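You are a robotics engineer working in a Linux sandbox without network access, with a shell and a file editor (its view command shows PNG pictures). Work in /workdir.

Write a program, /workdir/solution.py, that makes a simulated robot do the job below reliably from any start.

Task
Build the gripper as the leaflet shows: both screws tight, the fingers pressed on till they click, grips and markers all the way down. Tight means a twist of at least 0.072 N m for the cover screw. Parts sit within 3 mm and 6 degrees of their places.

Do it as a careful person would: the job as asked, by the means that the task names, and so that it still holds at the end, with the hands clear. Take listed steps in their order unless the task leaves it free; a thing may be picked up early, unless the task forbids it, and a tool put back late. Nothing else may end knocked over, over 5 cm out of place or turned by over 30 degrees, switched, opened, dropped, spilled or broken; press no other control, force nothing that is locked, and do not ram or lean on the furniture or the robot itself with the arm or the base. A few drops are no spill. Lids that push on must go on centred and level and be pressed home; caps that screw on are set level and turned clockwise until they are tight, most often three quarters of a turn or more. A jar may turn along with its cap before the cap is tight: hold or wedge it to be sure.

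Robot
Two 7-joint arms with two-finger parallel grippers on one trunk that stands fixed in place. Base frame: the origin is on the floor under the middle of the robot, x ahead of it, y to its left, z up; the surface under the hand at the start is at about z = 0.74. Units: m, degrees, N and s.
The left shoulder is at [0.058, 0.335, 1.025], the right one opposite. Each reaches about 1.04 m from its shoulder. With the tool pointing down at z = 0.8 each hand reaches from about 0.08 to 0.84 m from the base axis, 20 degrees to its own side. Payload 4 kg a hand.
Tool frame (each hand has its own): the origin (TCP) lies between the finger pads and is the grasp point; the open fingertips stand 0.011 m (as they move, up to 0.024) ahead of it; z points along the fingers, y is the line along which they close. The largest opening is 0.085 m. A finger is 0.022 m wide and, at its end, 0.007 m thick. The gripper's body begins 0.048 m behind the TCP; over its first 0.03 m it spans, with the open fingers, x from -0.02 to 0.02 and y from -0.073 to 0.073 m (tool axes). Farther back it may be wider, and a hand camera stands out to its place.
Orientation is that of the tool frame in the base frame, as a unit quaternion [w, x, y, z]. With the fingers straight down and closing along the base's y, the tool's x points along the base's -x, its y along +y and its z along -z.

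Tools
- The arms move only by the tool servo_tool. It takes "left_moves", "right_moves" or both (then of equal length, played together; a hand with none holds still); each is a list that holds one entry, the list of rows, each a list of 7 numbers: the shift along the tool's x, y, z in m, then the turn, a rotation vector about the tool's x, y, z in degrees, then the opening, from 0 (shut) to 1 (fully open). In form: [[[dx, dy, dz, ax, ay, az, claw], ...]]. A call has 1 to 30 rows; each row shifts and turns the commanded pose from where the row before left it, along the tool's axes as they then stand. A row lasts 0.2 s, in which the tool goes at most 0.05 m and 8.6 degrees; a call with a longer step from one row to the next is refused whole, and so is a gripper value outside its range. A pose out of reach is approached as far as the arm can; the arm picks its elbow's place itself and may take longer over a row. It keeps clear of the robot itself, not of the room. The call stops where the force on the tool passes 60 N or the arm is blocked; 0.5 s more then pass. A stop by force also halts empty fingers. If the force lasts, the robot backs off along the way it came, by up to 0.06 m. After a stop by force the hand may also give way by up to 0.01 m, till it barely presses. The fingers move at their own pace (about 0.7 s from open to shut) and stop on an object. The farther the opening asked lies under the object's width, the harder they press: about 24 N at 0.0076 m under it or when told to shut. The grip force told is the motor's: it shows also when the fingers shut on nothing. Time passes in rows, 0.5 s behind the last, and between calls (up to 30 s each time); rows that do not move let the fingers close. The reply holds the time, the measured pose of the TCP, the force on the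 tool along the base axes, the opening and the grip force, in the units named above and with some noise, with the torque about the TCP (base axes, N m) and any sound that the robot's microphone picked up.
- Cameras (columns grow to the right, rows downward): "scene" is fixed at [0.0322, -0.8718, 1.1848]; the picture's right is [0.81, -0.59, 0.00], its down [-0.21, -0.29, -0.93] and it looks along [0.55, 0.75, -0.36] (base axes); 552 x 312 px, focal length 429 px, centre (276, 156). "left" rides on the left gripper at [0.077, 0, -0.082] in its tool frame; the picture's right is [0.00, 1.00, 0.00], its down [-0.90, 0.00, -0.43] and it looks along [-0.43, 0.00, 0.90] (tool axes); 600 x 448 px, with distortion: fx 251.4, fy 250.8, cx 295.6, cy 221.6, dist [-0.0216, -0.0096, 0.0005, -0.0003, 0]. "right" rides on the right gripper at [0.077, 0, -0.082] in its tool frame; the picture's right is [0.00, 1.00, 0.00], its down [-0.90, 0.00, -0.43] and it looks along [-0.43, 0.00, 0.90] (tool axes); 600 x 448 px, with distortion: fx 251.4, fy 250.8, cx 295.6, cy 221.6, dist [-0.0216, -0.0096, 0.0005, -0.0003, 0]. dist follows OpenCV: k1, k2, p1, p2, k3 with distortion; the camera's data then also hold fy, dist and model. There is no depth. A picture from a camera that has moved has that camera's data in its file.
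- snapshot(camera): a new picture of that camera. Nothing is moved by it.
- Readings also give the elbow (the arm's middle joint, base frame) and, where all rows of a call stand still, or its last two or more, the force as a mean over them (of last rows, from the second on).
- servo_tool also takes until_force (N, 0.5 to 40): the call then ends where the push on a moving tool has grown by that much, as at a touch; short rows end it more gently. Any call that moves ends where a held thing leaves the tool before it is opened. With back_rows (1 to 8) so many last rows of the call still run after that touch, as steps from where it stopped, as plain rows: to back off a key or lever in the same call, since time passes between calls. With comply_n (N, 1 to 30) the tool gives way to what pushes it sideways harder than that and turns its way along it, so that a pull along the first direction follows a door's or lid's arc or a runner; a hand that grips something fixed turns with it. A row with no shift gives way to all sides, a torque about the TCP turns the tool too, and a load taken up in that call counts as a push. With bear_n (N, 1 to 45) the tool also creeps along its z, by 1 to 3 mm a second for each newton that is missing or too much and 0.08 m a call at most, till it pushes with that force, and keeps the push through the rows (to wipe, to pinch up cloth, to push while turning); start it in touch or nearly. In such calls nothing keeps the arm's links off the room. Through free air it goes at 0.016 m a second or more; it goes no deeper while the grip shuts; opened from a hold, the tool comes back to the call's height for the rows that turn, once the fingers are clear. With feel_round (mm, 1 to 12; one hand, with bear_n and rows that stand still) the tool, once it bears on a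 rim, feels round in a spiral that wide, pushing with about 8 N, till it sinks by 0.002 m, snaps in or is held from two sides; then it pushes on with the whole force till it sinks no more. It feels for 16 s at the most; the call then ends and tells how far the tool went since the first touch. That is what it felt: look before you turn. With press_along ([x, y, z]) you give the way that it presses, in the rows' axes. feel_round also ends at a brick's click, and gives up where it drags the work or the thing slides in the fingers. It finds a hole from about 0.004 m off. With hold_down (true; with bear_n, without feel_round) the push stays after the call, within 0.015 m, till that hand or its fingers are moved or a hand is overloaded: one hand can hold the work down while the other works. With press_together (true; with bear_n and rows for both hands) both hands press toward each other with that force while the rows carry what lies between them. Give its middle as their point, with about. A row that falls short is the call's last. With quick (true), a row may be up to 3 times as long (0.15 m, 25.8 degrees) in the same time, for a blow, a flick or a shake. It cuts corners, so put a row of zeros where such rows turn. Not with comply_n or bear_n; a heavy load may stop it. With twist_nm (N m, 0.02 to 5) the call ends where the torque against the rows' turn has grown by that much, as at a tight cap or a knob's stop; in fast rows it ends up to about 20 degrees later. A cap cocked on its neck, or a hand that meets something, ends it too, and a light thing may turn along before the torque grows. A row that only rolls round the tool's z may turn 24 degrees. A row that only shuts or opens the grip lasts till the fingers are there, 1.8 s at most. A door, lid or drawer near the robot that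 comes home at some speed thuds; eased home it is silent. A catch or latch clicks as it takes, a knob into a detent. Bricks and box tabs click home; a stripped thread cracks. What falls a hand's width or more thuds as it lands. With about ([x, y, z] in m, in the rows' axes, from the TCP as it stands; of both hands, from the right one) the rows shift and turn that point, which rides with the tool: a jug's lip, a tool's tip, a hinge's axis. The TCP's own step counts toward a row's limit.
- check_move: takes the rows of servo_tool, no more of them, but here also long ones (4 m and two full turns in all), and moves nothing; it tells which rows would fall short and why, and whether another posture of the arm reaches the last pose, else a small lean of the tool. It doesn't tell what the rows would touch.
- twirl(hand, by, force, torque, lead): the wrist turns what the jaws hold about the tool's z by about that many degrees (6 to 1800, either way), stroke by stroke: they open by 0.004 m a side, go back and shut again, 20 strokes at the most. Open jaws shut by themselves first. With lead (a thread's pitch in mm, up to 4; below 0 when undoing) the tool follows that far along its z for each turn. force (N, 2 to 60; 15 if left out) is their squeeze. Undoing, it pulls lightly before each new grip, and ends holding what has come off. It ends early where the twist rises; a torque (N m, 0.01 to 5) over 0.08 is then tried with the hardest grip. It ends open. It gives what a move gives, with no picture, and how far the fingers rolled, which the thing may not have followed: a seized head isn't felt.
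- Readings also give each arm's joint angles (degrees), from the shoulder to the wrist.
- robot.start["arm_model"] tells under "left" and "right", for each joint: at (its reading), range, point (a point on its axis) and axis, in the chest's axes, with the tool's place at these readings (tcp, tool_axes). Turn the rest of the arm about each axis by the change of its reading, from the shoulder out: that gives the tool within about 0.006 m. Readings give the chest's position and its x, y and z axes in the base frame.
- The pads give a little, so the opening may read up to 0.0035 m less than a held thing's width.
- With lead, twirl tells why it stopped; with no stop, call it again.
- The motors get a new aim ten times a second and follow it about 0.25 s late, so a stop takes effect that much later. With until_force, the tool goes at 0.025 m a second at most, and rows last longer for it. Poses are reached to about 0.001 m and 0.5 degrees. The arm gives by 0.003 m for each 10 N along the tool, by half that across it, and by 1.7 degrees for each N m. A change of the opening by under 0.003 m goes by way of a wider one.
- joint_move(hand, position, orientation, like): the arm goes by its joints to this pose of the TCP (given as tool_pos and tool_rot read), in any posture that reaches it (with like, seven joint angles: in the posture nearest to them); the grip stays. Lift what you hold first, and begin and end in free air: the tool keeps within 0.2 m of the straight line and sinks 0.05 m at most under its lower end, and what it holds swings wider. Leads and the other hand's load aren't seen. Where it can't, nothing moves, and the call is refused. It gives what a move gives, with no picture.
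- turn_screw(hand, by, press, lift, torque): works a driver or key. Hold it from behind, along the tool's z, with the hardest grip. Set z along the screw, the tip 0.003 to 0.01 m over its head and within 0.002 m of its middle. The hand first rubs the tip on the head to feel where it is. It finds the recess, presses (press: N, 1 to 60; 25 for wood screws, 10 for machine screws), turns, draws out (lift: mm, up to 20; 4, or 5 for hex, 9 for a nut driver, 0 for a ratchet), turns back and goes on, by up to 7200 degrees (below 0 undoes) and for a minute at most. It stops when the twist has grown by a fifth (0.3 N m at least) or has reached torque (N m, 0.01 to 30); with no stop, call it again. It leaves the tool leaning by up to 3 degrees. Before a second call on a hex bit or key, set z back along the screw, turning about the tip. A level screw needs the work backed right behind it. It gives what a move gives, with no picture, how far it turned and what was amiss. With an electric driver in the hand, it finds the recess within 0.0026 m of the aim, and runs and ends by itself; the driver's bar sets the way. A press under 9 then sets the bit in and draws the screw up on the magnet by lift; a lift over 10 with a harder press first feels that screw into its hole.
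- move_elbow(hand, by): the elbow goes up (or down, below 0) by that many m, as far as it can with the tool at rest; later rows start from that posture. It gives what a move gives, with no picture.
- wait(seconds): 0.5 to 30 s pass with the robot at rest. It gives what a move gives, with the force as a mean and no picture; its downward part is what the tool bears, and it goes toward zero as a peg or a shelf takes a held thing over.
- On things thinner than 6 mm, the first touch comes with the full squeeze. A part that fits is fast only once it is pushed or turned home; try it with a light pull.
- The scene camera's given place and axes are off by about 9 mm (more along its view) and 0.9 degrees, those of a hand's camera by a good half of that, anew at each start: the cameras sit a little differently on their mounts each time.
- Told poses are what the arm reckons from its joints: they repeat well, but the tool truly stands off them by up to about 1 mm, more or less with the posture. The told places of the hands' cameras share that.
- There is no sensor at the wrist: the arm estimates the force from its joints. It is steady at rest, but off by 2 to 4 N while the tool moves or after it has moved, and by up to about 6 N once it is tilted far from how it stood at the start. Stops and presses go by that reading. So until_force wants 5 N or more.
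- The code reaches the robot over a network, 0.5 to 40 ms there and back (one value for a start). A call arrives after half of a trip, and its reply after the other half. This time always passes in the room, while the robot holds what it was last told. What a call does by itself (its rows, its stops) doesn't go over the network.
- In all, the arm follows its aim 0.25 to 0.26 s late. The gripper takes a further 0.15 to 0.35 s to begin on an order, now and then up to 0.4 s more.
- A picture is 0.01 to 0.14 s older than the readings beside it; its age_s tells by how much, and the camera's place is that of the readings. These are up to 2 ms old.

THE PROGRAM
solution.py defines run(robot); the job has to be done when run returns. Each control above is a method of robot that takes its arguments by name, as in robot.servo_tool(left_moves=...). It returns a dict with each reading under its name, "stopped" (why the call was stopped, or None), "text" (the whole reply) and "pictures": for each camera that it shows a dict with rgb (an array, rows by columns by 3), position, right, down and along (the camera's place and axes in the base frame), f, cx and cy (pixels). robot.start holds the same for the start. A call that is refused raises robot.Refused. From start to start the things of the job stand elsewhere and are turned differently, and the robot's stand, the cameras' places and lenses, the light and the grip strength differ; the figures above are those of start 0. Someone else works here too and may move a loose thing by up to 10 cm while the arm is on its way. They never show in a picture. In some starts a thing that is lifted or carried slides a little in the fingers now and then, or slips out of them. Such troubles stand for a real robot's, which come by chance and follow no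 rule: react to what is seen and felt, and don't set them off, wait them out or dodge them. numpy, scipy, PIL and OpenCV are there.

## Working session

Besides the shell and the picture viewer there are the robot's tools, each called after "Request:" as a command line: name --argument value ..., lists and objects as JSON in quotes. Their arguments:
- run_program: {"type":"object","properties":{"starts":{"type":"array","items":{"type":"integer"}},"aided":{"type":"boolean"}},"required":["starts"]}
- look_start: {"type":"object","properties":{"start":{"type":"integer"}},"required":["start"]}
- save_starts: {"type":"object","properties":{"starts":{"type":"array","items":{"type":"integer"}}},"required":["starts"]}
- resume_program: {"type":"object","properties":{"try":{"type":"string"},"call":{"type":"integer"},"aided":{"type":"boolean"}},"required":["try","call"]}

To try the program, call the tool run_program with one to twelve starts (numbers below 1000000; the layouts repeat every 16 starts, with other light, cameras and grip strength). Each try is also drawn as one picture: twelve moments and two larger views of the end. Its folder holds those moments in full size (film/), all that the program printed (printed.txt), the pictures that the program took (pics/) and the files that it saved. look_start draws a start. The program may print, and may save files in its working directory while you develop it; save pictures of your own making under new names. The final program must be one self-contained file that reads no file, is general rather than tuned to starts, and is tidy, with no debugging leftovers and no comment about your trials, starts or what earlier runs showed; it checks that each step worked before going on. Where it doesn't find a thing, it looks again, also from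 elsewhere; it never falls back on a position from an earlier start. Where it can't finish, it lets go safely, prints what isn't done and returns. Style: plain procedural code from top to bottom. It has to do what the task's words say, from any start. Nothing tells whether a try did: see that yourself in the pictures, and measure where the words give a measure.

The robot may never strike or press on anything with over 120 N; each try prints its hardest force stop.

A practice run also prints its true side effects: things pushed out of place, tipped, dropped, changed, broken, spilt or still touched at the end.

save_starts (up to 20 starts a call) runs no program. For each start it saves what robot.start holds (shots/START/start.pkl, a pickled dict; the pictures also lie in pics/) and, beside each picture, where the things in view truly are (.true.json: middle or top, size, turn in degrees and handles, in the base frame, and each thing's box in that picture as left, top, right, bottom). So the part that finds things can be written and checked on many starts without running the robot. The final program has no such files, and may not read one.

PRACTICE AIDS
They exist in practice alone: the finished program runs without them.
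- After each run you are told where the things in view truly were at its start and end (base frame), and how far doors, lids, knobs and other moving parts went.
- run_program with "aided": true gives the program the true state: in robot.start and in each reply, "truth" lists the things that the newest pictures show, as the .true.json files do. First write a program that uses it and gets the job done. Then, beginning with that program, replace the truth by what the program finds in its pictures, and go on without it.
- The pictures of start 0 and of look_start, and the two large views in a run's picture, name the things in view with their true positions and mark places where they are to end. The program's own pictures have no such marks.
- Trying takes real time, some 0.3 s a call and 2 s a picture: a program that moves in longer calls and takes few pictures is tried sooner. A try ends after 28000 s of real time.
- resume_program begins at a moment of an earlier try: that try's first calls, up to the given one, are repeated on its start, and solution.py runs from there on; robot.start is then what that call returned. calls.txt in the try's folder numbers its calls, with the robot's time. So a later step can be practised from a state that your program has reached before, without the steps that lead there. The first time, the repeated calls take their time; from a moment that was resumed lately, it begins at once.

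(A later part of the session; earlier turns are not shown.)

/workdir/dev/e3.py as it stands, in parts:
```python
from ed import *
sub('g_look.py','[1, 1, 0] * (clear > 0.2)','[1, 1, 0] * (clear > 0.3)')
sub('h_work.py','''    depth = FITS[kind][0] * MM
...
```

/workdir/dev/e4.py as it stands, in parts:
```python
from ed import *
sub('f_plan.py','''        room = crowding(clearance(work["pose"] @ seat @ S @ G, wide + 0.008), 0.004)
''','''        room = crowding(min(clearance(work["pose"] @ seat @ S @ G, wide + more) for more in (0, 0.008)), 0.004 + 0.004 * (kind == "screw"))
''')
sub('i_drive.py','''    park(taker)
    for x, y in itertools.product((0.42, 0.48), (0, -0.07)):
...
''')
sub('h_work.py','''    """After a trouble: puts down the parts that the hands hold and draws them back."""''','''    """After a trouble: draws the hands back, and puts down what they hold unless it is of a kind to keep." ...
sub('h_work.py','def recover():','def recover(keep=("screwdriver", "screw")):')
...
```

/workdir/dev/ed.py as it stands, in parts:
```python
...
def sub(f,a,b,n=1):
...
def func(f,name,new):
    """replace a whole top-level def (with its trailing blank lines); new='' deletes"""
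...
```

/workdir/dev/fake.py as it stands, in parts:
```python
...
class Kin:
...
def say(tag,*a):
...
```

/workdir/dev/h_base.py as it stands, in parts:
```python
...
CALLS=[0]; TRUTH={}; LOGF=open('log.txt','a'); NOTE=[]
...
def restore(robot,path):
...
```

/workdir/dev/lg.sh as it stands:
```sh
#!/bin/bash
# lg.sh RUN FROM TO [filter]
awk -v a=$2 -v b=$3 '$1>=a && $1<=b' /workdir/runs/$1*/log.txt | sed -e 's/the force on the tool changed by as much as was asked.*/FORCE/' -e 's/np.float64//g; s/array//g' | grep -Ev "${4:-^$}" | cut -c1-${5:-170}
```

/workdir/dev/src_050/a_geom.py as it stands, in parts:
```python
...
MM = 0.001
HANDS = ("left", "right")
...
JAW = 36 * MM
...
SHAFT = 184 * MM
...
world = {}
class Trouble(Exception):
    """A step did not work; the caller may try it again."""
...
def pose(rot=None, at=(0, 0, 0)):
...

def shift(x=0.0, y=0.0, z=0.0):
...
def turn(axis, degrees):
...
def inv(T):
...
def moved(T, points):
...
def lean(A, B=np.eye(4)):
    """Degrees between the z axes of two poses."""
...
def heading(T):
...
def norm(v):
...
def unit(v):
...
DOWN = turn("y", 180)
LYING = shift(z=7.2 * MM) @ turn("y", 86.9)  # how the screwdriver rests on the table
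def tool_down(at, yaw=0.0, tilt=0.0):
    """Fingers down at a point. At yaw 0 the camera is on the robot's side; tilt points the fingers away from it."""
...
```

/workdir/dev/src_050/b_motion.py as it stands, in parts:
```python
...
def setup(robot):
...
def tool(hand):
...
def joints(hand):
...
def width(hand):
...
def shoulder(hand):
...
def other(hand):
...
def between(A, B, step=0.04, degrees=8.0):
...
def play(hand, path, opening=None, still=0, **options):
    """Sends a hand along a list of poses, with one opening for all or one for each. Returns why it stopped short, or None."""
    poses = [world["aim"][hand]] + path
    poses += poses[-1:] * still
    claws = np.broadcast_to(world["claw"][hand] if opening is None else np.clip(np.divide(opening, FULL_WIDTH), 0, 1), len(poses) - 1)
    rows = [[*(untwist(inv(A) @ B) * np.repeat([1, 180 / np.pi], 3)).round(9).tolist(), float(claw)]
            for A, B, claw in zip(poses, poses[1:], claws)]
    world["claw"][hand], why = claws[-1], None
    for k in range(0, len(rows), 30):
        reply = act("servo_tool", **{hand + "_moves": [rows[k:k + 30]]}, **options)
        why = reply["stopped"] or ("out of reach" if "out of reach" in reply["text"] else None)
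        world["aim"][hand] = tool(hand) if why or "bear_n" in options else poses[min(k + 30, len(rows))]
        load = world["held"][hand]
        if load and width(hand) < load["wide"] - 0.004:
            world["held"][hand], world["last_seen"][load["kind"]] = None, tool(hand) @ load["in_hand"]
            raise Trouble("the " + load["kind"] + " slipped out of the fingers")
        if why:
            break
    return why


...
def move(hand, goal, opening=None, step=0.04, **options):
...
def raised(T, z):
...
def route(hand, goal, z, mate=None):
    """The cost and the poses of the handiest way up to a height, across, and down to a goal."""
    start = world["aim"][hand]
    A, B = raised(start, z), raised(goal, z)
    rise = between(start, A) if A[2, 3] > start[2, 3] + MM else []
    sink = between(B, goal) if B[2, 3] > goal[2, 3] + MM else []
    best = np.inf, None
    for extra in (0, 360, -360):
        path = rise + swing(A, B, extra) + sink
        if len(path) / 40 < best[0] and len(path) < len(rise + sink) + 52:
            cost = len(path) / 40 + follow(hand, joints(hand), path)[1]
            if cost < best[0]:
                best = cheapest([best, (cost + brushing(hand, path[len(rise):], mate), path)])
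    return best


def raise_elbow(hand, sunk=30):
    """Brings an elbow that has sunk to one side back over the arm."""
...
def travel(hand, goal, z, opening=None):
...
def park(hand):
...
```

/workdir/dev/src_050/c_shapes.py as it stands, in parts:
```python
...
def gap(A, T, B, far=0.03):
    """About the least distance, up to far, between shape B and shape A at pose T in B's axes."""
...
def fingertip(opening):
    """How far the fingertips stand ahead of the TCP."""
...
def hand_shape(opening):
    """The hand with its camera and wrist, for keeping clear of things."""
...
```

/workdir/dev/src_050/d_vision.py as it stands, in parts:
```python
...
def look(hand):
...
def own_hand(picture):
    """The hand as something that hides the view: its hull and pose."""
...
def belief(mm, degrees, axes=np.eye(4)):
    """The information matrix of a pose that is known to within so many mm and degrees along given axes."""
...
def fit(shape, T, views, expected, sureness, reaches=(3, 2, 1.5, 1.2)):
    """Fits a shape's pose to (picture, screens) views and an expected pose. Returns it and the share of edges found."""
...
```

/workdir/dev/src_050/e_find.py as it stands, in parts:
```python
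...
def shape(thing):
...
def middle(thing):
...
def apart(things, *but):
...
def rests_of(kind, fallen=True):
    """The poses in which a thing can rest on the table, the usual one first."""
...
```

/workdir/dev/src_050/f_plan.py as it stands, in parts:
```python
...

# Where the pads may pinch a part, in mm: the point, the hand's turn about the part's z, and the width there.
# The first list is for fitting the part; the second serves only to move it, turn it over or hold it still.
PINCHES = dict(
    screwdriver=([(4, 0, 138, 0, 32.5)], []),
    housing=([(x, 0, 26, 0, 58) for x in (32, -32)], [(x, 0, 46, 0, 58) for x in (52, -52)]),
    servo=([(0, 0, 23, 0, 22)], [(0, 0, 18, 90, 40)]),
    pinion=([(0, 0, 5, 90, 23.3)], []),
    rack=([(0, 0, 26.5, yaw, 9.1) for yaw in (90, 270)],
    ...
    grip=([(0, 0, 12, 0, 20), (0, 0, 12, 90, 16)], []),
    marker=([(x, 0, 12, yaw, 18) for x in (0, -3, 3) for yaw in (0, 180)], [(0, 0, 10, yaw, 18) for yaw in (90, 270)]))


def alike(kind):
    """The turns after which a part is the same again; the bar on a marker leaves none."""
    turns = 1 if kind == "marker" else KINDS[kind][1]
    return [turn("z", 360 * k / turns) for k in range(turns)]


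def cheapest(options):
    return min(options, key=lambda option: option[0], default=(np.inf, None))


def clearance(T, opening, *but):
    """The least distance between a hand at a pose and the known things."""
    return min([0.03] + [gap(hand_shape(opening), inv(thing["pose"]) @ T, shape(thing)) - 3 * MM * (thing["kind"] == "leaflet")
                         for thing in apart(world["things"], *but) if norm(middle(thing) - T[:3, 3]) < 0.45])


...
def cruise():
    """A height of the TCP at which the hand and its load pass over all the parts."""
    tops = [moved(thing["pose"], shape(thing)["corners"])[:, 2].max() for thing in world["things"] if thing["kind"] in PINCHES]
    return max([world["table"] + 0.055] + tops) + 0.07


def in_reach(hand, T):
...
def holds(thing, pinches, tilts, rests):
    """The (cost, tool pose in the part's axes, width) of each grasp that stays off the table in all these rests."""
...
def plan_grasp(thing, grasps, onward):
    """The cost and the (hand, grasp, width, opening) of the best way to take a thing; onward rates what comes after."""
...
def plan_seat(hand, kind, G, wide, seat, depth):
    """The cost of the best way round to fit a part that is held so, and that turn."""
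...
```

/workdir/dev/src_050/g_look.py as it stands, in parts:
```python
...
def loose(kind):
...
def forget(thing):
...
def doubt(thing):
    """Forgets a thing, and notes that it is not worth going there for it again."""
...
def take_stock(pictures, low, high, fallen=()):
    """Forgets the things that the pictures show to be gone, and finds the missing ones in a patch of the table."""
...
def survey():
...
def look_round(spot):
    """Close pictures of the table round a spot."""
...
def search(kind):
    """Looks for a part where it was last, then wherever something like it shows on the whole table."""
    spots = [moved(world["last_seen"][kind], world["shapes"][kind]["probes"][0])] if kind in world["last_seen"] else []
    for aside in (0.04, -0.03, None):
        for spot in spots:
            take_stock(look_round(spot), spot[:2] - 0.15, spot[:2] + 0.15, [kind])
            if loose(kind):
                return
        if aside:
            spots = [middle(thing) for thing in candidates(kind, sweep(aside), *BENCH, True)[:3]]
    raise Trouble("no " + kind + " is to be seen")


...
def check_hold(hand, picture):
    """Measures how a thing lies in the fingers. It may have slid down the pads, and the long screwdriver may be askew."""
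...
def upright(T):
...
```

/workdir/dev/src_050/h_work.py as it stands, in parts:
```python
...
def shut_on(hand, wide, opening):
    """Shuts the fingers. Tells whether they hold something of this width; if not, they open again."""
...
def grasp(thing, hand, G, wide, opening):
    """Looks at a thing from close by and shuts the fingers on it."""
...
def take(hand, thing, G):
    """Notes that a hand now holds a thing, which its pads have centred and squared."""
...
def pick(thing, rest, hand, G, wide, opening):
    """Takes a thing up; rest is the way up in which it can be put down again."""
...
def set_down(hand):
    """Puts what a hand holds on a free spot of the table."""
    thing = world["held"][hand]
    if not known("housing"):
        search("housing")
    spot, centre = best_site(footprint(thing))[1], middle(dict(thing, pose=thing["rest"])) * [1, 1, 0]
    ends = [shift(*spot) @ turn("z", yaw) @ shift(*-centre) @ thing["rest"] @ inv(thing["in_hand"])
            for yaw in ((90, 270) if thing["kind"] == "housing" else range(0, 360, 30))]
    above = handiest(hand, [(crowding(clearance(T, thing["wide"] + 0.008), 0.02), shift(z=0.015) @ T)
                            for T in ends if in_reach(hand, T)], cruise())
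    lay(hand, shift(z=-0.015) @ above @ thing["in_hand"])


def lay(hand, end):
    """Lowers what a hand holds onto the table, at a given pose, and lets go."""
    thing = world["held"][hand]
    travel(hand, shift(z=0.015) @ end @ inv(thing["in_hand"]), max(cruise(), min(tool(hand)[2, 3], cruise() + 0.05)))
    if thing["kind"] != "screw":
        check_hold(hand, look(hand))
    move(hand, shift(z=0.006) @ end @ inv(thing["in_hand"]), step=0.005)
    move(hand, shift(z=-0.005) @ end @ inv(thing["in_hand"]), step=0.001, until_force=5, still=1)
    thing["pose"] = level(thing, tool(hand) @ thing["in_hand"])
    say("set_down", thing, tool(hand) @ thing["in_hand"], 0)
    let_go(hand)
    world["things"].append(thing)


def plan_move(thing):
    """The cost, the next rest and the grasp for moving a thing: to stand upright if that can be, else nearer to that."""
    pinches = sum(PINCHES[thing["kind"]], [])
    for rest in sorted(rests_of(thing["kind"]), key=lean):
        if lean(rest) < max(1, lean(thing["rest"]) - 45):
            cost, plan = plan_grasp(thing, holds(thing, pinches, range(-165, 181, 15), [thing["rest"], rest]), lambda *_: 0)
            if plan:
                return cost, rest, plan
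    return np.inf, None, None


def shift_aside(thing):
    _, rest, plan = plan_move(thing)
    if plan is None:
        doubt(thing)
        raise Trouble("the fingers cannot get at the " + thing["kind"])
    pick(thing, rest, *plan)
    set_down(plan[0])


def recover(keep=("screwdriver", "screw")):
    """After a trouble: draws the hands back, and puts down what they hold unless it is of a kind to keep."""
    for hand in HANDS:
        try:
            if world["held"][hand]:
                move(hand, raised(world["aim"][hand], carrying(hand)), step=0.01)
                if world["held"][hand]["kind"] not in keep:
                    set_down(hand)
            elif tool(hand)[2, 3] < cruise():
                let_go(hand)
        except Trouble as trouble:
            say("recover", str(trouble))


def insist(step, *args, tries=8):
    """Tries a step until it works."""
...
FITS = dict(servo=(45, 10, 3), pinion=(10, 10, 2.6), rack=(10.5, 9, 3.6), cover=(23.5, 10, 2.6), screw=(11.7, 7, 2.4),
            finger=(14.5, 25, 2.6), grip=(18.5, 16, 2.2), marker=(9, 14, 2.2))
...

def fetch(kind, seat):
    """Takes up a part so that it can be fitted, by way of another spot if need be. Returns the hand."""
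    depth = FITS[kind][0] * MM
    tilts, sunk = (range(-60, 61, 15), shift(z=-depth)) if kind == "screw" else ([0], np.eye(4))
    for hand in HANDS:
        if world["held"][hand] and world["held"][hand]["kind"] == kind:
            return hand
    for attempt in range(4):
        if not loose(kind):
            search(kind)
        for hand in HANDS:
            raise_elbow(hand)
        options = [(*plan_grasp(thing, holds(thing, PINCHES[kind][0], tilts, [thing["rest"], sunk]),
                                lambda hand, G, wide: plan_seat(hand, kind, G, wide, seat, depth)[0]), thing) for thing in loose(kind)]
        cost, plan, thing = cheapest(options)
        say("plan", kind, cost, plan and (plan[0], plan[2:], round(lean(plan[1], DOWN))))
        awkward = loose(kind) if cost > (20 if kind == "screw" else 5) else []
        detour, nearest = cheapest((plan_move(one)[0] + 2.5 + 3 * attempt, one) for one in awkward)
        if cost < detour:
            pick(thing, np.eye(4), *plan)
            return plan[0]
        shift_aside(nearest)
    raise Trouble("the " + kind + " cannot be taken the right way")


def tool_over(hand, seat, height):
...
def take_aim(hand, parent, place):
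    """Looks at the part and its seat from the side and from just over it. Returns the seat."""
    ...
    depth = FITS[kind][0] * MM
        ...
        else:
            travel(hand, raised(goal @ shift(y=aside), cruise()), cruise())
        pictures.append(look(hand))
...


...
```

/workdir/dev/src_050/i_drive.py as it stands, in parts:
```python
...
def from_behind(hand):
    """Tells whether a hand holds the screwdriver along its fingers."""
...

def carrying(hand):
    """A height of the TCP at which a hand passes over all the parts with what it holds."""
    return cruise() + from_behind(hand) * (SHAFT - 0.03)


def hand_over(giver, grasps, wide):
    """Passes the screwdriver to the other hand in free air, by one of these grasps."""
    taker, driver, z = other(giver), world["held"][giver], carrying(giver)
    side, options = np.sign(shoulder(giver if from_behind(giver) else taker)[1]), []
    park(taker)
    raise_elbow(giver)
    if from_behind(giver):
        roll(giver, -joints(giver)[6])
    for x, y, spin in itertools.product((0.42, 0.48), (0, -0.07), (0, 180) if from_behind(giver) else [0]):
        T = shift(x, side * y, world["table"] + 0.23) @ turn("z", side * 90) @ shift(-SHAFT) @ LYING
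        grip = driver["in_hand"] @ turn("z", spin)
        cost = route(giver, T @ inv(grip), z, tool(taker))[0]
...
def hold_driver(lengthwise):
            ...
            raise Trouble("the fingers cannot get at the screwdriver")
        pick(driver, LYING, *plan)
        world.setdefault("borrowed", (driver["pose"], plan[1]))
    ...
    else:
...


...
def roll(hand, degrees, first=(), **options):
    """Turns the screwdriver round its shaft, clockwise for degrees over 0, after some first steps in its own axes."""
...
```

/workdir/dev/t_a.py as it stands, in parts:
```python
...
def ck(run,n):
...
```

View /workdir/v/a.png

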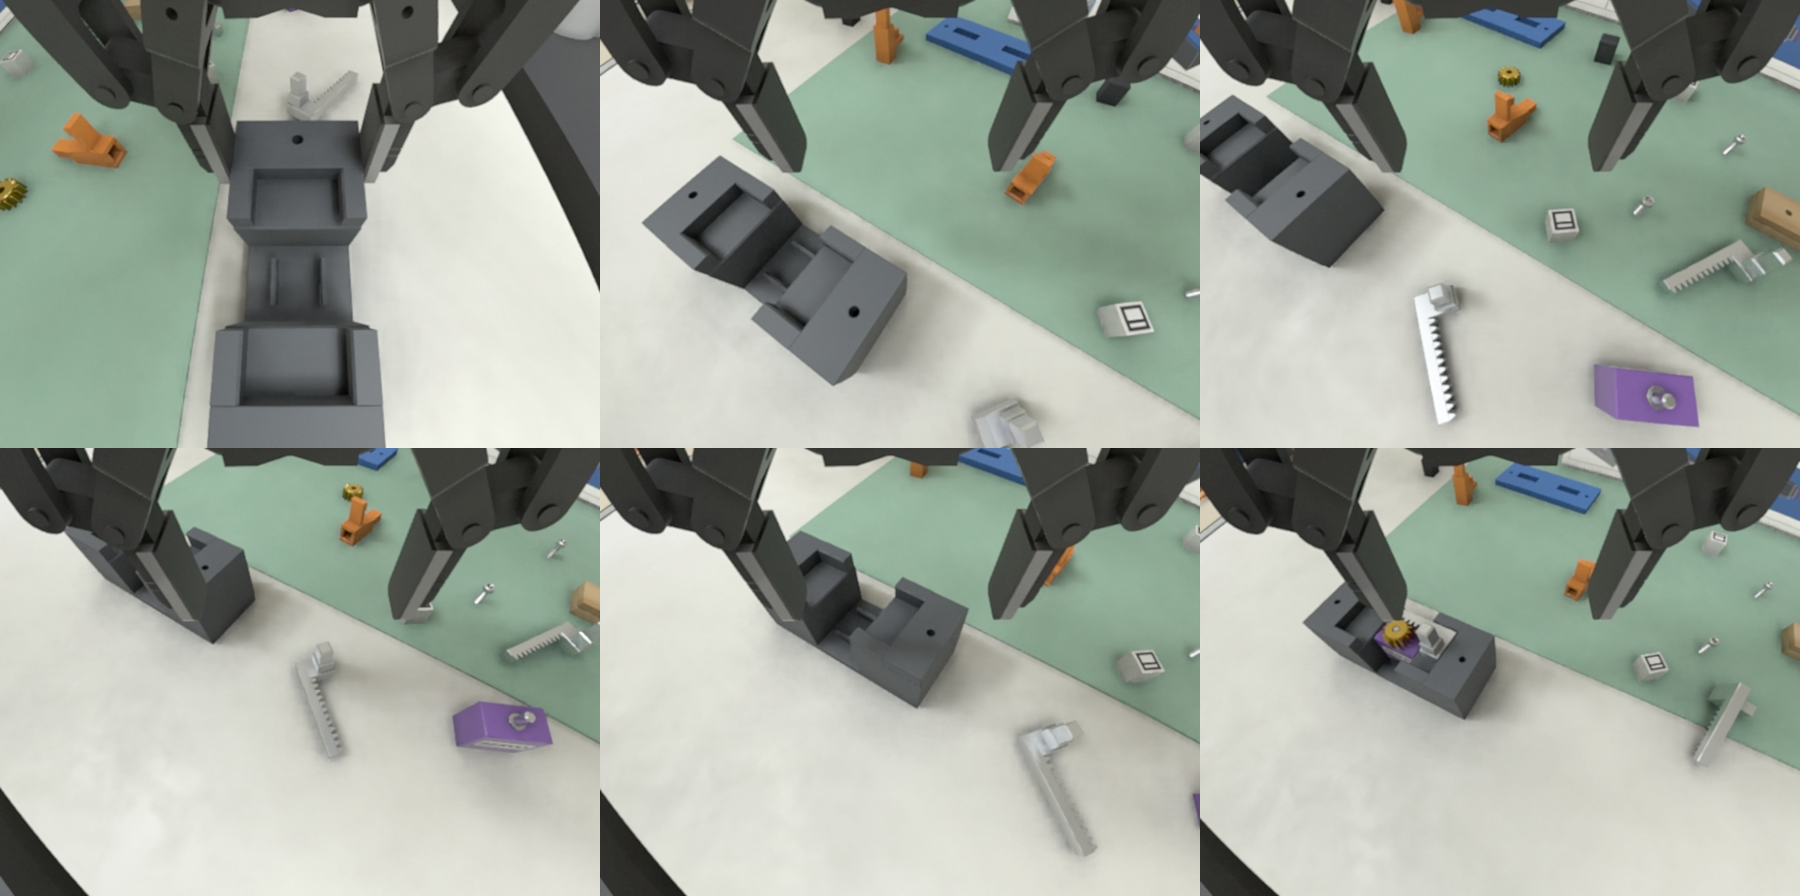

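```bash
cd /workdir/dev && python - <<'E'
from ed import *
sub('f_plan.py','''# Where the pads may pinch a part, in mm: the point, the hand's turn about the part's z, and the width there.
# The first list is for fitting the part; the second serves only to move it, turn it over or hold it still.
''','''# Where the pads may pinch a part, in mm: the point, the hand's turn about the part's z, and the width there.
# The first list is for fitting the part; the second serves only to move it.
''')
sub('f_plan.py','''for yaw in (90, 270)]))


def alike''','''for yaw in (90, 270)]))

# A part that has fallen over is taken by its foot (the first list), so that the other hand can take it by its top (the second).
# The pads close along the part's z where a pinch has no turn.
QUARTERS = (0, 90, 180, 270)
FALLEN = dict(
    housing=([(x, 0, 10, 0, 58) for x in (50, -50)] + [(58, y, 26, None, 52) for y in (15, -15)], [(x, 0, 46, 0, 58) for x in (52, -52)]),
    servo=([(0, 0, 6, 0, 22), (0, 0, 6, 90, 40)], [(0, 0, 29, 0, 22)]),
    pinion=([(0, 0, 1, 90, 23.3)], [(0, 0, 11, 90, 23.3)]),
    rack=([(30, -15.7, 5, None, 9.3)] + [(0.15, 0, 3, yaw, 15.7) for yaw in (90, 270)], [(0, 0, 29, yaw, 9.1) for yaw in QUARTERS]),
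    cover=([(58, y, 4, None, 7.3) for y in (20, -20)], [(x, 0, 4.9, 0, 58) for x in (25, -25)]),
    screw=([(0, 0, 7, 0, 4.2)], [(0, 0, 21, 0, 8.9)]),
    finger=([(0, 0, 4, yaw, 17) for yaw in QUARTERS], [(2.23, 0, 48, yaw, 8.1) for yaw in (90, 270)]),
    grip=([(0, 0, 4, 0, 20), (0, 0, 4, 90, 16)], [(0, 0, 21, 0, 20), (0, 0, 21, 90, 16)]),
    marker=([(0, 0, 2, yaw, 18) for yaw in QUARTERS], [(0, 0, 17, yaw, 18) for yaw in QUARTERS]))


def alike''')
func('f_plan.py','holds','''def holds(thing, pinches, tilts, rests, suits=lambda G, wide: True):
    """The (cost, tool pose in the part's axes, width) of each grasp that stays off the table in all these rests."""
    found = []
    for x, y, z, yaw, wide in pinches:
        hand = hand_shape((wide + 2) * MM)
        margin = np.where(hand["corners"][:, 2] > -0.02, 1.7, 8) * MM
        for axes, tilt in itertools.product([turn("x", 90), turn("x", -90)] if yaw is None else [turn("z", yaw)], tilts):
            for depth, aside in sorted(itertools.product((6, 4.5, 3, 2, 1), (0, 4, -4, 8, -8)), key=lambda o: abs(o[1]) / 3 - o[0]):
                G = shift(*np.array([x, y, z]) * MM) @ axes @ tool_down((0, 0, 0), 0, tilt) @ shift(aside * MM, 0, depth * MM - fingertip(wide * MM))
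                fits = [S @ G for S in alike(thing["kind"]) if all(
                    lean(rest @ S @ G, DOWN) < 62 and (moved(rest @ S @ G, hand["corners"])[:, 2] > margin).all() for rest in rests)]
                if fits and gap(hand, G, shape(thing)) > 0.4 * MM and suits(G, wide * MM):
                    found += [(lean(rests[0] @ H, DOWN) / 25 + abs(aside) / 10 + (6 - depth) / 5, H, wide * MM) for H in fits]
                    break
    return found


@functools.lru_cache(None)
def top_holds(kind):
    return holds(dict(kind=kind), FALLEN[kind][1], [0], [shift(z=0.01)])


def takeovers(kind, G, wide):
    """The (grasp, width) pairs by which the other hand can take the top of a part that is held so."""
    return [(H, across) for _, H, across in top_holds(kind)
            if all(gap(hand_shape(across + more), inv(G) @ H, hand_shape(wide + 0.018 - more)) > 2.5 * MM for more in (0, 0.018))]
''')
sub('h_work.py','''def plan_move(thing):''','''def plan_move(thing):''')
func('h_work.py','plan_move','''def plan_move(thing):
    """The cost and the grasp for moving a thing so that it can be stood upright."""
    kind = thing["kind"]
    if lean(thing["rest"]) < 45:
        grasps = holds(thing, sum(PINCHES[kind], []), range(-60, 61, 15), [thing["rest"], np.eye(4)])
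    else:
        grasps = holds(thing, FALLEN[kind][0], range(-165, 181, 15), [thing["rest"]], functools.partial(takeovers, kind))
    return plan_grasp(thing, grasps, lambda *_: 0)
''')
func('h_work.py','shift_aside','''def meet(giver, options):
    """Passes a thing to the other hand in free air. Each option is the thing's pose, the giver's grip, the taker's grasp and its width."""
    taker, thing, z = other(giver), world["held"][giver], carrying(giver)
    cost, plan = np.inf, None
    for T, grip, G, wide in options:
        way = route(giver, T @ inv(grip), z, tool(taker))[0]
        if way < cost:
            cost, plan = cheapest([(cost, plan), (way + route(taker, T @ G @ shift(z=-0.07), 1.0, T @ inv(grip))[0], (T, grip, G, wide))])
    say("meet", cost, len(options))
    if plan is None:
        raise Trouble("the hands cannot meet")
    T, thing["in_hand"], G, wide = plan
    travel(giver, T @ inv(thing["in_hand"]), z)
    check_hold(giver, look(giver))
    T = tool(giver) @ thing["in_hand"]
    travel(taker, T @ G @ shift(z=-0.07), 1.0, wide + 0.018)
    picture = look(taker)
    views = [(picture, [own_hand(picture), (hand_shape(width(giver))["hull"], tool(giver))])]
    thing["pose"], support = fit(shape(thing), T, views, T, belief(1.5, 1, inv(thing["in_hand"]) @ shift(z=0.015)), (5, 3, 2, 1.5))
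    say("offered", dict(thing, pose=T), thing["pose"], support)
    blocked = move(taker, thing["pose"] @ G, step=0.005, until_force=9, still=1)
    if blocked or not shut_on(taker, wide, wide + 0.018):
        move(taker, world["aim"][taker] @ shift(z=-0.07), step=0.01)
        raise Trouble("the " + thing["kind"] + " was not handed over")
    world["held"][giver] = None
    take(taker, thing, G)
    play(giver, [], width(giver) + 0.018, still=2)
    move(giver, world["aim"][giver] @ shift(z=-0.07), step=0.012)
    park(giver)


def turn_over(giver):
    """Passes a part that is held by its foot to the other hand, with both hands leaning towards each other."""
    thing, options = world["held"][giver], []
    side, grip = np.sign(shoulder(giver)[1]), inv(thing["in_hand"])
    raise_elbow(giver)
    for G, wide in takeovers(thing["kind"], grip, thing["wide"])[:6]:
        level_hands = pose(Rotation.align_vectors([[0, side, 0]], [unit(G[:3, 2] - grip[:3, 2])])[0].as_matrix())
        for spin in range(0, 360, 30):
            T = shift(0.46, 0, world["table"] + 0.23) @ turn("y", spin) @ level_hands @ shift(*-middle(dict(thing, pose=np.eye(4))))
            if (T @ G + T @ grip)[:3, 2] @ [0.3, 0, -1] > 0.7 * norm((G + grip)[:3, 2]) - 0.2:
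                options.append((T, thing["in_hand"], G, wide))
    meet(giver, options)


def shift_aside(thing):
    """Stands a thing upright on a free spot. A screw that had fallen over stays in the hand."""
    plan, fallen = plan_move(thing)[1], lean(thing["rest"]) >= 45
    if plan is None:
        doubt(thing)
        raise Trouble("the fingers cannot get at the " + thing["kind"])
    pick(thing, *plan)
    if fallen:
        turn_over(plan[0])
    thing["rest"] = np.eye(4)
    if not (fallen and thing["kind"] == "screw"):
        set_down(other(plan[0]) if fallen else plan[0])
''')
func('h_work.py','pick','''def pick(thing, hand, G, wide, opening):
    park(other(hand))
    grasp(thing, hand, G, wide, opening)
    take(hand, thing, G)
    forget(thing)
    move(hand, shift(z=0.02) @ world["aim"][hand], step=0.007)
''')
func('h_work.py','fetch','''def fetch(kind, seat):
    """Takes up a part so that it can be fitted, by way of another spot if need be. Returns the hand."""
    depth = FITS[kind][0] * MM
    tilts, sunk = (range(-60, 61, 15), shift(z=-depth)) if kind == "screw" else ([0], np.eye(4))
    for attempt in range(4):
        for hand in HANDS:
            if world["held"][hand] and world["held"][hand]["kind"] == kind:
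                return hand
            raise_elbow(hand)
        if not loose(kind):
            search(kind)
        options = [(*plan_grasp(thing, holds(thing, PINCHES[kind][0], tilts, [thing["rest"], sunk]),
                                lambda hand, G, wide: plan_seat(hand, kind, G, wide, seat, depth)[0]), thing)
                   for thing in loose(kind) if lean(thing["rest"]) < 45]
        cost, plan, thing = cheapest(options) if options else (np.inf, None, None)
        say("plan", kind, cost, plan and (plan[0], plan[2:], round(lean(plan[1], DOWN))))
        awkward = loose(kind) if cost > (20 if kind == "screw" else 5) else []
        detour, nearest = cheapest((plan_move(one)[0] + 2.5 + 3 * attempt, one) for one in awkward)
        if cost < detour:
            pick(thing, *plan)
            thing["rest"] = np.eye(4)
            return plan[0]
        shift_aside(nearest)
    raise Trouble("the " + kind + " cannot be taken the right way")
''')
func('i_drive.py','hand_over','''def hand_over(giver, grasps, wide):
    """Passes the screwdriver, lying level, to the other hand, which takes it by one of these grasps."""
    side = np.sign(shoulder(giver if from_behind(giver) else other(giver))[1])
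    park(other(giver))
    raise_elbow(giver)
    if from_behind(giver):
        roll(giver, -joints(giver)[6])
    poses = [shift(x, side * y, world["table"] + 0.23) @ turn("z", side * 90) @ shift(-SHAFT) @ LYING for x in (0.42, 0.48) for y in (0, -0.07)]
    grips = [world["held"][giver]["in_hand"] @ turn("z", spin) for spin in ((0, 180) if from_behind(giver) else [0])]
    meet(giver, list(itertools.product(poses, grips, grasps, [wide])))
''')
sub('i_drive.py','pick(driver, LYING, *plan)','pick(driver, *plan)')
func('i_drive.py','carrying','''def carrying(hand):
    """A height of the TCP at which a hand passes over all the parts with what it holds."""
    load = world["held"][hand]
    hang = moved(load["in_hand"], shape(load)["corners"])[:, 2].max() if load else 0
    return cruise() + max(0.0, hang - 0.04)
''')
sub('h_work.py','''for T in ends if in_reach(hand, T)], cruise())''','''for T in ends if in_reach(hand, T)], carrying(hand))''')
sub('h_work.py','''max(cruise(), min(tool(hand)[2, 3], cruise() + 0.05)))''','''np.clip(tool(hand)[2, 3], carrying(hand), carrying(hand) + 0.05))''')
sub('h_work.py','''travel(hand, raised(goal @ shift(y=aside), cruise()), cruise())''','''travel(hand, raised(goal @ shift(y=aside), cruise()), carrying(hand))''')
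sub('f_plan.py','''"""A height of the TCP at which the hand and its load pass over all the parts."""''','''"""A height of the TCP at which a hand passes over all the parts."""''')
E
cd /workdir; python build.py h_base; cat > dev/t_rests.py <<'E'
from fake import *
import fake
def say2(tag,*a):
    if tag=='meet': OUT.append('meet %.1f/%d'%a)
    if tag=='set_down': OUT.append('SET %.0f'%lean(a[1]))
sol.say=say2
d=pickle.load(open(glob.glob('/workdir/runs/0[01][90]_start4/survey.pkl')[0],'rb'))
for kind in sys.argv[1:]:
    setup(Kin(d['start']))
    for rest in rests_of(kind)[1:]:
        print(kind,'lean %.0f'%lean(rest),'up',rest[2,:3].round(2),flush=True)
        for yaw,y in ((10,-.25),(100,.1),(190,-.25),(280,-.1)):
            fake.OUT=OUT=[]; setup(Kin(d['start'])); world['flat']=pickle.load(open('site4.pkl','rb'))[0]; t0=time.time()
            world['things']=[t for t in pickle.load(open('found4.pkl','rb')) if t['kind']=='leaflet']
            if kind!='housing': world['things'].append(dict(kind='housing',rest=np.eye(4),pose=shift(.39,.0,world['table'])@turn('z',90)))
            th=dict(kind=kind,rest=rest,pose=shift(0.52,y,world['table'])@turn('z',yaw)@rest); world['things'].append(th)
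            if kind=='housing': sol.search=lambda k:None
            try: shift_aside(th)
            except Trouble as e: OUT.append('FAIL '+str(e))
            print('      ',OUT,'%.1fs'%(time.time()-t0),flush=True)
E
cd dev; (timeout 250 python t_rests.py rack screw finger servo > /tmp/r1.txt 2>&1 &); timeout 250 python t_rests.py marker grip housing cover pinion > /tmp/r2.txt 2>&1; sleep 3; cat /tmp/r1.txt /tmp/r2.txt
```

```text
2119 lines
rack lean 98 up [ 0.99  0.   -0.14]
       ['meet 0.7/12', 'SET 0'] 2.0s
       ['meet 1.0/12', 'SET 0'] 1.8s
       ['meet 1.2/12', 'SET 0'] 2.0s
       ['meet 1.9/12', 'SET 0'] 1.7s
rack lean 123 up [ 0.    0.84 -0.54]
       ['meet 0.9/16', 'SET 0'] 1.6s
   fake: awkward inf right [  49.   49.   86.  126.   85. -117.  175.]
       ['meet 3.9/16', 'SET 0'] 1.4s
       ['meet 0.6/16', 'SET 0'] 1.6s
       ['meet 0.9/16', 'SET 0'] 1.6s
rack lean 99 up [-0.28 -0.95 -0.16]
       ['tilt9', 'meet 2.4/16', 'SET 0'] 1.7s
       ['tilt9', 'meet 0.7/16', 'SET 0'] 1.8s
       ['tilt9', 'meet 2.4/16', 'SET 0'] 1.7s
       ['tilt9', 'meet 1.2/16', 'SET 0'] 1.9s
rack lean 90 up [0. 1. 0.]
       ['meet 1.0/16', 'SET 0'] 1.6s
       ['meet 2.4/16', 'SET 0'] 1.8s
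       ['meet 0.5/16', 'SET 0'] 1.7s
       ['meet 1.1/16', 'SET 0'] 1.8s
screw lean 180 up [-0.  0. -1.]
       ['meet 2.9/72'] 3.3s
       ['meet 2.2/72'] 2.9s
       ['meet 2.8/72'] 3.5s
       ['meet 1.5/72'] 3.1s
screw lean 82 up [0.98 0.13 0.15]
       ['FAIL the fingers cannot get at the screw'] 0.3s
       ['FAIL the fingers cannot get at the screw'] 0.3s
       ['FAIL the fingers cannot get at the screw'] 0.3s
       ['FAIL the fingers cannot get at the screw'] 0.3s
finger lean 90 up [-1.  0.  0.]
       ['meet 3.2/6', 'SET 0'] 1.6s
       ['meet 0.7/6', 'SET 0'] 1.1s
       ['meet 2.7/6', 'SET 0'] 1.3s
       ['meet 1.1/6', 'SET 0'] 1.1s
finger lean 127 up [ 0.8   0.   -0.59]
       ['meet 2.8/8', 'SET 0'] 1.2s
       ['meet 1.2/8', 'SET 0'] 1.8s
       ['meet 3.2/8', 'SET 0'] 1.9s
       ['meet 1.2/8', 'SET 0'] 2.0s
finger lean 23 up [0.39 0.   0.92]
       ['SET 0'] 0.6s
       ['SET 0'] 1.1s
       ['SET 0'] 0.6s
       ['SET 0'] 1.1s
finger lean 90 up [0. 1. 0.]
       ['meet 0.9/8', 'SET 0'] 1.2s
       ['meet 2.4/8', 'SET 0'] 1.3s
       ['meet 0.4/8', 'SET 0'] 1.3s
       ['meet 1.1/8', 'SET 0'] 1.2s
finger lean 90 up [-0. -1.  0.]
       ['meet 0.4/8', 'SET 0'] 1.3s
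       ['meet 0.7/8', 'SET 0'] 1.3s
       ['meet 0.9/8', 'SET 0'] 1.2s
       ['meet 1.8/8', 'SET 0'] 2.3s
servo lean 90 up [1. 0. 0.]
       ['meet 2.4/6', 'SET 0'] 1.5s
       ['meet 1.0/6', 'SET 0'] 1.6s
       ['meet 3.0/6', 'SET 0'] 1.7s
       ['meet 0.5/6', 'SET 0'] 1.3s
servo lean 147 up [-0.55  0.   -0.83]
       ['meet 3.7/10', 'SET 0'] 1.3s
       ['meet 0.8/10', 'SET 0'] 2.2s
       ['meet 2.7/10', 'SET 0'] 2.0s
       ['meet 1.5/10', 'SET 0'] 1.7s
servo lean 180 up [-0.  0. -1.]
       ['meet 2.9/24', 'SET 0'] 2.3s
       ['meet 2.1/24', 'SET 0'] 1.7s
       ['meet 2.9/24', 'SET 0'] 2.4s
       ['meet 2.2/24', 'SET 0'] 2.4s
servo lean 90 up [-0. -1.  0.]
       ['meet 0.7/8', 'SET 0'] 1.9s
       ['meet 0.9/8', 'SET 0'] 1.9s
       ['meet 1.1/8', 'SET 0'] 1.7s
       ['meet 2.0/8', 'SET 0'] 1.3s
marker lean 90 up [-1.  0.  0.]
       ['meet 3.3/6', 'SET 0'] 1.4s
       ['meet 0.7/6', 'SET 0'] 2.0s
       ['meet 2.8/6', 'SET 0'] 1.7s
       ['meet 1.1/6', 'SET 0'] 1.6s
marker lean 180 up [-0.  0. -1.]
       ['meet 2.8/48', 'SET 0'] 2.4s
       ['meet 1.8/48', 'SET 0'] 2.3s
       ['meet 2.8/48', 'SET 0'] 2.7s
       ['meet 1.5/48', 'SET 0'] 2.4s
grip lean 90 up [1. 0. 0.]
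       ['meet 2.6/12', 'SET 0'] 1.5s
       ['meet 1.0/12', 'SET 0'] 1.7s
       ['meet 3.1/12', 'SET 0'] 1.6s
       ['meet 0.5/12', 'SET 0'] 1.2s
grip lean 180 up [-0.  0. -1.]
       ['meet 2.8/48', 'SET 0'] 2.4s
       ['meet 1.8/48', 'SET 0'] 2.2s
       ['meet 2.8/48', 'SET 0'] 3.3s
       ['meet 1.5/48', 'SET 0'] 2.0s
grip lean 90 up [0. 1. 0.]
       ['meet 1.0/16', 'SET 0'] 1.5s
       ['meet 2.7/16', 'SET 0'] 1.7s
       ['meet 0.5/16', 'SET 0'] 1.3s
       ['meet 1.1/16', 'SET 0'] 1.5s
housing lean 180 up [-0.  0. -1.]
       ['meet 2.8/48', 'SET 0'] 2.8s
       ['meet 1.2/48', 'SET 0'] 2.9s
       ['meet 2.8/48', 'SET 0'] 2.8s
       ['meet 1.0/48', 'SET 0'] 2.5s
housing lean 90 up [1. 0. 0.]
       ['meet 2.5/12', 'SET 0'] 2.5s
       ['meet 1.2/12', 'SET 0'] 2.2s
       ['meet 3.0/12', 'SET 0'] 2.3s
       ['meet 2.2/12', 'SET 0'] 3.0s
housing lean 90 up [-0. -1.  0.]
       ['meet 2.7/8', 'SET 0'] 2.2s
       ['meet 0.9/8', 'SET 0'] 2.2s
       ['meet 3.0/8', 'SET 0'] 2.3s
       ['meet 1.8/8', 'SET 0'] 2.2s
cover lean 90 up [-1.  0.  0.]
       ['meet 0.9/12', 'SET 0'] 2.1s
       ['meet 1.7/12', 'SET 0'] 2.0s
       ['meet 0.7/12', 'SET 0'] 2.2s
       ['meet 1.1/12', 'SET 0'] 3.3s
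cover lean 90 up [0. 1. 0.]
       ['meet 2.9/16', 'SET 0'] 3.8s
       ['meet 2.1/16', 'SET 0'] 3.9s
       ['meet 2.9/16', 'SET 0'] 3.3s
       ['meet 0.9/16', 'SET 0'] 3.5s
pinion lean 90 up [1. 0. 0.]
       ['tilt12', 'meet 0.9/16', 'SET 0'] 3.8s
       ['tilt12', 'meet 1.5/16', 'SET 0'] 4.4s
       ['tilt12', 'meet 1.3/16', 'SET 0'] 4.1s
       ['tilt12', 'meet 0.6/16', 'SET 0'] 4.5s
```

```bash
cd /workdir/dev && python - <<'E'
from ed import *
sub('f_plan.py','screw=([(0, 0, 7, 0, 4.2)]','screw=([(0, 0, 9, 7.5, 4.2)]')
sub('h_work.py','range(-165, 181, 15), [thing["rest"]], functools','np.arange(-172.5, 181, 7.5), [thing["rest"]], functools')
sub('b_motion.py','''            world["held"][hand], world["last_seen"][load["kind"]] = None, tool(hand) @ load["in_hand"]
''','''            halfway = shift(*(poses[k] - tool(hand))[:3, 3] / 2) @ tool(hand)
            world["held"][hand], world["last_seen"][load["kind"]] = None, halfway @ load["in_hand"]
''')
sub('b_motion.py','rise = between(start, A) if','rise = between(start, A) + [A] if')
sub('b_motion.py','sink = between(B, goal) if','sink = [B] + between(B, goal) if')
sub('g_look.py','spot[:2] - 0.15, spot[:2] + 0.15','spot[:2] - 0.17, spot[:2] + 0.17')
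E
cat > h_x1.py <<'E'
def setup(robot):
    restore(robot,'/workdir/runs/050_start27/ck_0183.pkl'); SKIP[:]=[]; CALLS[0]=194
    world['reading']=robot.start
    for h in HANDS: world['aim'][h]=tool(h)
    r=loose('rack')[0]; forget(r); world['last_seen']['rack']=shift(-.05,.1)@r['pose']
def right_finger():
    if len(loose('finger'))<2 or all(lean(f['rest'])<10 for f in loose('finger')):
        for f in loose('finger'):
            if f['pose'][1,3]<0: forget(f)
        s=world['last_seen']['finger'][:3,3]; take_stock(look_round(s),s[:2]-.17,s[:2]+.17,['finger'])
    shift_aside(max(loose('finger'),key=lambda f:lean(f['rest'])))
def drop_screw():
    hand=fetch('screw',shift(.06,0,.0487)); T=world['aim'][hand]
    move(hand,shift(z=.08)@T); move(hand,shift(-.03,.0,0)@world['aim'][hand]@turn('y',20)); th=world['held'][hand]; world['last_seen']['screw']=tool(hand)@th['in_hand']; world['held'][hand]=None
    play(hand,[],.05,still=3)
    world['things']=apart(world['things'],*loose('screw')); world['built'].append(dict(kind='screw',seat=shift(.06,0,.0447),root=9))
def get_screw():
    hand=fetch('screw',shift(.06,0,.0487)); look(hand)
def build():
    recover()
    pinion=world['built'][1]
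    lag = np.radians((heading(pinion["seat"]) + 180 / 14) % (360 / 14) - 180 / 14) * 10.5 * MM
    insist(add, "rack", None, turn("z", 180) @ shift(lag - JAW, 0, 42.3 * MM),tries=3)
    insist(right_finger,tries=2)
    insist(drop_screw,tries=2)
    insist(get_screw,tries=3)
def stand_clear(): pass
E
cd /workdir; python build.py h_base; cd dev; timeout 100 python t_rests.py screw; timeout 100 python fake.py 11; cd ..; python build.py h_base h_x1; sed -n 190,197p runs/050_start27/calls.txt | cut -c1-150
```

```text
2120 lines
screw lean 180 up [-0.  0. -1.]
       ['meet 2.9/72'] 5.7s
       ['meet 1.5/72'] 5.0s
       ['meet 2.7/72'] 6.9s
       ['meet 1.1/72'] 3.5s
screw lean 82 up [0.98 0.13 0.15]
       ['FAIL the fingers cannot get at the screw'] 0.6s
       ['FAIL the fingers cannot get at the screw'] 0.6s
       ['FAIL the fingers cannot get at the screw'] 0.6s
       ['FAIL the fingers cannot get at the screw'] 0.6s
11 21s sim 828 SET housing [0.39 0.01]|p:cove inf -|tilt14|SET cover [0.34 0.21]|tilt13|meet 1.0 8|q[-42.  95.  77.]|q[-34.  78.  37.]|meet 0.7 8|SET screwdriver [ 0.62 -0.49]|p:mark 3.2 l|p:mark 3.3 r
2149 lines
190 291.5 s servo_tool
191 292.4 s servo_tool
192 293.7 s servo_tool
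193 294.9 s servo_tool
194 297.7 s servo_tool
195 301.4 s servo_tool
196 301.4 s snapshot
197 303.6 s servo_tool
```

```bash
cd /workdir/dev; cat > t_b.py <<'E'
from t_a import *
ck('050_start27',27)
rest=rests_of('screw')[2]; print(rest.round(4)); print(moved(rest,[[0,0,0],[0,0,.009],[0,0,.02]])*1e3)
th=dict(kind='screw',rest=rest)
for yaw in (0,7.5,-7.5):
  g=holds(th,[(0,0,9,yaw,4.2)],np.arange(-172.5,181,7.5),[rest]); print(yaw,len(g),[(round(c,2),round(lean(rest@G,DOWN),1),len(takeovers('screw',G,w))) for c,G,w in g][:8])
E
python t_b.py
```

```text
[[ 0.16 -0.11 -0.98  0.  ]
 [-0.11  0.99 -0.13  0.  ]
 [ 0.98  0.13  0.15  0.  ]
 [ 0.    0.    0.    1.  ]]
[[  0.     0.     2.02]
 [ -8.83  -1.16   3.33]
 [-19.62  -2.58   4.95]]
0 0 []
7.5 4 [(np.float64(1.84), np.float64(0.9), 0), (np.float64(2.06), np.float64(6.6), 0), (np.float64(2.06), np.float64(6.6), 0), (np.float64(1.84), np.float64(0.9), 0)]
-7.5 0 []
```

```bash
cd /workdir/dev && python - <<'E'
from ed import *
sub('f_plan.py','screw=([(0, 0, 9, 7.5, 4.2)], [(0, 0, 21, 0, 8.9)])','screw=([(0, 0, 8.5, 7.5, 4.2)], [(0, 0, 22, 0, 8.9)])')
E
cd /workdir; python build.py h_base; cd dev; timeout 100 python t_rests.py screw | tail -5; cd ..; python build.py h_base h_x1
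```

```text
2120 lines
screw lean 82 up [0.98 0.13 0.15]
       ['meet 3.2/8'] 1.1s
       ['meet 1.0/16'] 1.5s
       ['meet 3.1/16'] 1.5s
       ['meet 1.0/8'] 1.2s
2149 lines
```

Request:
resume_program --try "050_start27" --call 194

```text
start 27: the program ran to its end; ended at 552 s after 137 calls; force stops 0; side effects: gr screw0 is still touched; picture: runs/051_start27/film.png
truly, at the start (base frame, m): gripper housing middle [0.596, -0.183, 0.766], turned -87.0 degrees; servo middle [0.405, -0.343, 0.76], turned 123.0 degrees; pinion middle [0.607, -0.061, 0.745], turned 14.0 degrees; jaw rack middle [0.369, -0.169, 0.755], turned -128.0 degrees; jaw rack middle [0.502, -0.295, 0.757], turned 147.0 degrees; slotted cover middle [0.71, 0.009, 0.744], turned 87.0 degrees; finger grip middle [0.673, 0.186, 0.75], turned -84.0 degrees; finger marker middle [0.687, -0.222, 0.749], turned -180.0 degrees; finger grip middle [0.699, -0.131, 0.752], turned 11.0 degrees; finger marker middle [0.478, -0.188, 0.749], turned 38.0 degrees; cover screw middle [0.631, -0.281, 0.75], turned -132.0 degrees; cover screw middle [0.525, -0.233, 0.75], turned 47.0 degrees; gripper finger middle [0.638, 0.099, 0.767], turned -174.0 degrees; gripper finger middle [0.51, -0.092, 0.767], turned -10.0 degrees
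truly, at the end (base frame, m): gripper housing middle [0.39, 0.007, 0.764], turned -90.0 degrees; pinion middle [0.39, 0.007, 0.785], turned 15.0 degrees; jaw rack middle [0.396, -0.001, 0.797], turned 90.0 degrees; jaw rack middle [0.384, 0.015, 0.797], turned -90.0 degrees; slotted cover middle [0.71, 0.009, 0.744], turned 87.0 degrees; finger marker middle [0.687, -0.222, 0.749], turned -180.0 degrees; finger grip middle [0.699, -0.131, 0.752], turned 11.0 degrees; finger marker middle [0.478, -0.188, 0.749], turned 38.0 degrees; cover screw middle [0.631, -0.28, 0.77], turned -132.0 degrees; cover screw middle [0.518, -0.243, 0.743], turned 101.0 degrees; gripper finger middle [0.638, 0.099, 0.767], turned -174.0 degrees; gripper finger middle [0.501, 0.0, 0.767], turned -90.0 degrees; cross screwdriver middle [0.732, -0.471, 0.755], turned -169.0 degrees; leaflet middle [0.878, -0.195, 0.873], turned -90.0 degrees; rover deck middle [0.649, -0.655, 0.748], turned -90.0 degrees; rover battery middle [0.509, -0.68, 0.753], turned -90.0 degrees
Not done: fit a cover, fit a screw, fit a finger, fit a finger, fit a grip, fit a grip, fit a marker, fit a marker, tighten a screw, tighten a screw
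built 5 calls 331 t 552 troubles 0 []
```

```bash
cd /workdir; dev/lg.sh 051_start27 0 500 'cal|work|confirm housing' 190
```

```text
194 ========= add rack t 297.7 cpu 1 MB 112
195    > right hand out of reach, approached as far as the arm can: row 1
203 found finger [((0.23), ([ 0.548, -0.099,  0.767]), 0)]
203 found rack [((0.61), ([ 0.451, -0.261,  0.745]), 99), ((0.23), ([ 0.428, -0.065,  0.776]), 98), ((0.18), ([ 0.431, -0.009,  0.742]), 99)]
203 plan rack inf None
205 confirm rack sup 0.86 d 0.65 -0.38 0.60 1.47 -0.29 0.00 | at 479.25 -247.31 751.03 25.07 127.33 -110.62
208 between rack sup 0.77 d -0.24 0.46 0.05 -0.13 0.37 0.47 | at 479.62 -247.33 750.67 25.93 127.37 -110.30
210 width 0.0101 0.0093 31.1
212    > right hand out of reach, approached as far as the arm can: row 1
212 meet 2.766 16
215 hold rack sup 0.58 d -0.25 0.22 -0.21 0.05 -0.39 -0.32 | at -33.61 5.22 25.59 89.44 -12.16 11.66
217 offered rack sup 0.47 d -0.00 1.84 0.50 1.53 0.82 -2.99 | at 428.50 -11.23 969.91 -40.56 28.66 20.27
219 width 0.0092 0.0091 30.8
223    > right hand out of reach, approached as far as the arm can: row 1
225 hold rack sup 0.71 d -0.63 -0.02 -0.99 0.15 -0.53 -0.14 | at -0.99 -0.02 47.20 -126.75 127.07 -0.49
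227    > stopped in row 9 (left hand): FORCE
227 set_down rack sup 0.00 d 0.00 0.00 2.29 0.33 -0.17 0.00 | at 483.84 -9.31 741.29 0.37 -0.07 30.14
229 plan rack 0.8964 ('right', (0.0091, 0.0311), 0)
232 confirm rack sup 0.64 d -0.17 1.79 0.22 0.13 -0.36 -0.92 | at 482.79 -7.85 739.22 0.23 -0.31 29.22
235 between rack sup 0.65 d -0.32 0.59 1.47 0.06 0.57 -0.22 | at 482.22 -7.49 740.69 0.14 0.26 29.00
241 width 0.0088 0.0091 30.9
244 hold rack sup 0.54 d -0.40 -0.09 -0.65 0.01 -0.36 -0.08 | at -0.29 -0.09 44.46 127.12 126.95 0.56
247 hold rack sup 0.60 d -0.26 -0.03 0.12 -0.02 -0.37 0.05 | at -0.55 -0.13 44.58 126.87 126.81 0.95
252 entry -0.25 -0.18 12.07 -0.00 -0.25 -0.15 F [0.6, 0.3, 0.1]
253    > stopped in row 14 (right hand): FORCE
253 down 0.06 0.19 1.07 -0.00 -0.25 -0.15 F [-0.3, -0.1, 1.9]
259 inspect rack sup 0.62 d -0.26 -0.73 -0.32 -0.35 -0.01 0.31 | at 36.27 0.73 41.98 -0.02 0.55 -179.69
259 ========= right_finger  t 427.3 cpu 37 MB 202
267 found finger [((0.66), ([ 0.556, -0.1  ,  0.759]), 90)]
270 confirm finger sup 0.84 d -0.31 -1.86 -0.47 -0.36 0.61 -0.14 | at 528.38 -96.94 748.52 6.88 90.41 -7.16
273 between finger sup 0.74 d -0.03 0.52 -0.04 0.36 0.09 0.32 | at 528.42 -96.42 748.55 7.42 90.46 -7.19
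279 width 0.0168 0.017 31.1
280 meet 0.775 6
282 hold finger sup 0.89 d 0.39 0.08 0.17 0.11 0.29 -0.02 | at -3.11 0.08 18.08 -127.69 0.14 -126.78
284 offered finger sup 0.77 d -0.09 0.60 0.30 0.24 0.42 -0.11 | at 453.32 11.90 944.01 24.16 46.32 -90.37
286 width 0.008 0.0081 31.4
291 hold finger sup 0.81 d -0.15 0.17 0.24 -0.13 0.17 -0.20 | at -1.02 -2.06 65.96 127.30 126.87 0.15
293    > stopped in row 9 (right hand): FORCE
293 set_down finger sup 0.00 d 0.00 0.00 1.14 0.43 -0.13 0.00 | at 501.38 -10.64 740.14 0.23 -0.44 -89.92
295 ========= drop_screw  t 496.2 cpu 43 MB 202
295 plan screw 1.7824 ('right', (0.0089, 0.030899999999999997), 0)
297 confirm screw sup 0.80 d 0.56 0.33 0.36 0.04 -0.47 8.75 | at 524.91 -231.52 739.01 0.81 -0.74 12.40
300 between screw sup 0.74 d -0.33 -0.02 -0.00 -0.61 0.36 0.45 | at 524.59 -231.61 739.00 0.16 -0.45 12.86
306 width 0.0092 0.0089 30.5
310    > heard: thud
310 ========= get_screw  t 518.4 cpu 47 MB 202
318 found screw [((0.54), ([ 0.63 , -0.28 ,  0.749]), 0), ((0.5), ([ 0.518, -0.244,  0.743]), 82), ((0.32), ([ 0.645, -0.28 ,  0.743]), 82)]
318 plan screw 2.0176 ('right', (0.0089, 0.030899999999999997), 0)
320 confirm screw sup 0.71 d 1.06 -0.23 0.39 1.21 0.55 -24.91 | at 631.05 -280.07 738.91 0.95 -0.08 -17.06
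323 between screw sup 0.50 d 0.05 -0.03 0.69 -0.12 -0.24 2.70 | at 631.09 -280.13 739.60 0.79 -0.31 -14.36
329 width 0.0092 0.0089 31.1
331 ========= stand_clear  t 551.8 cpu 53 MB 202
331 END t 551.8 cpu 53
```

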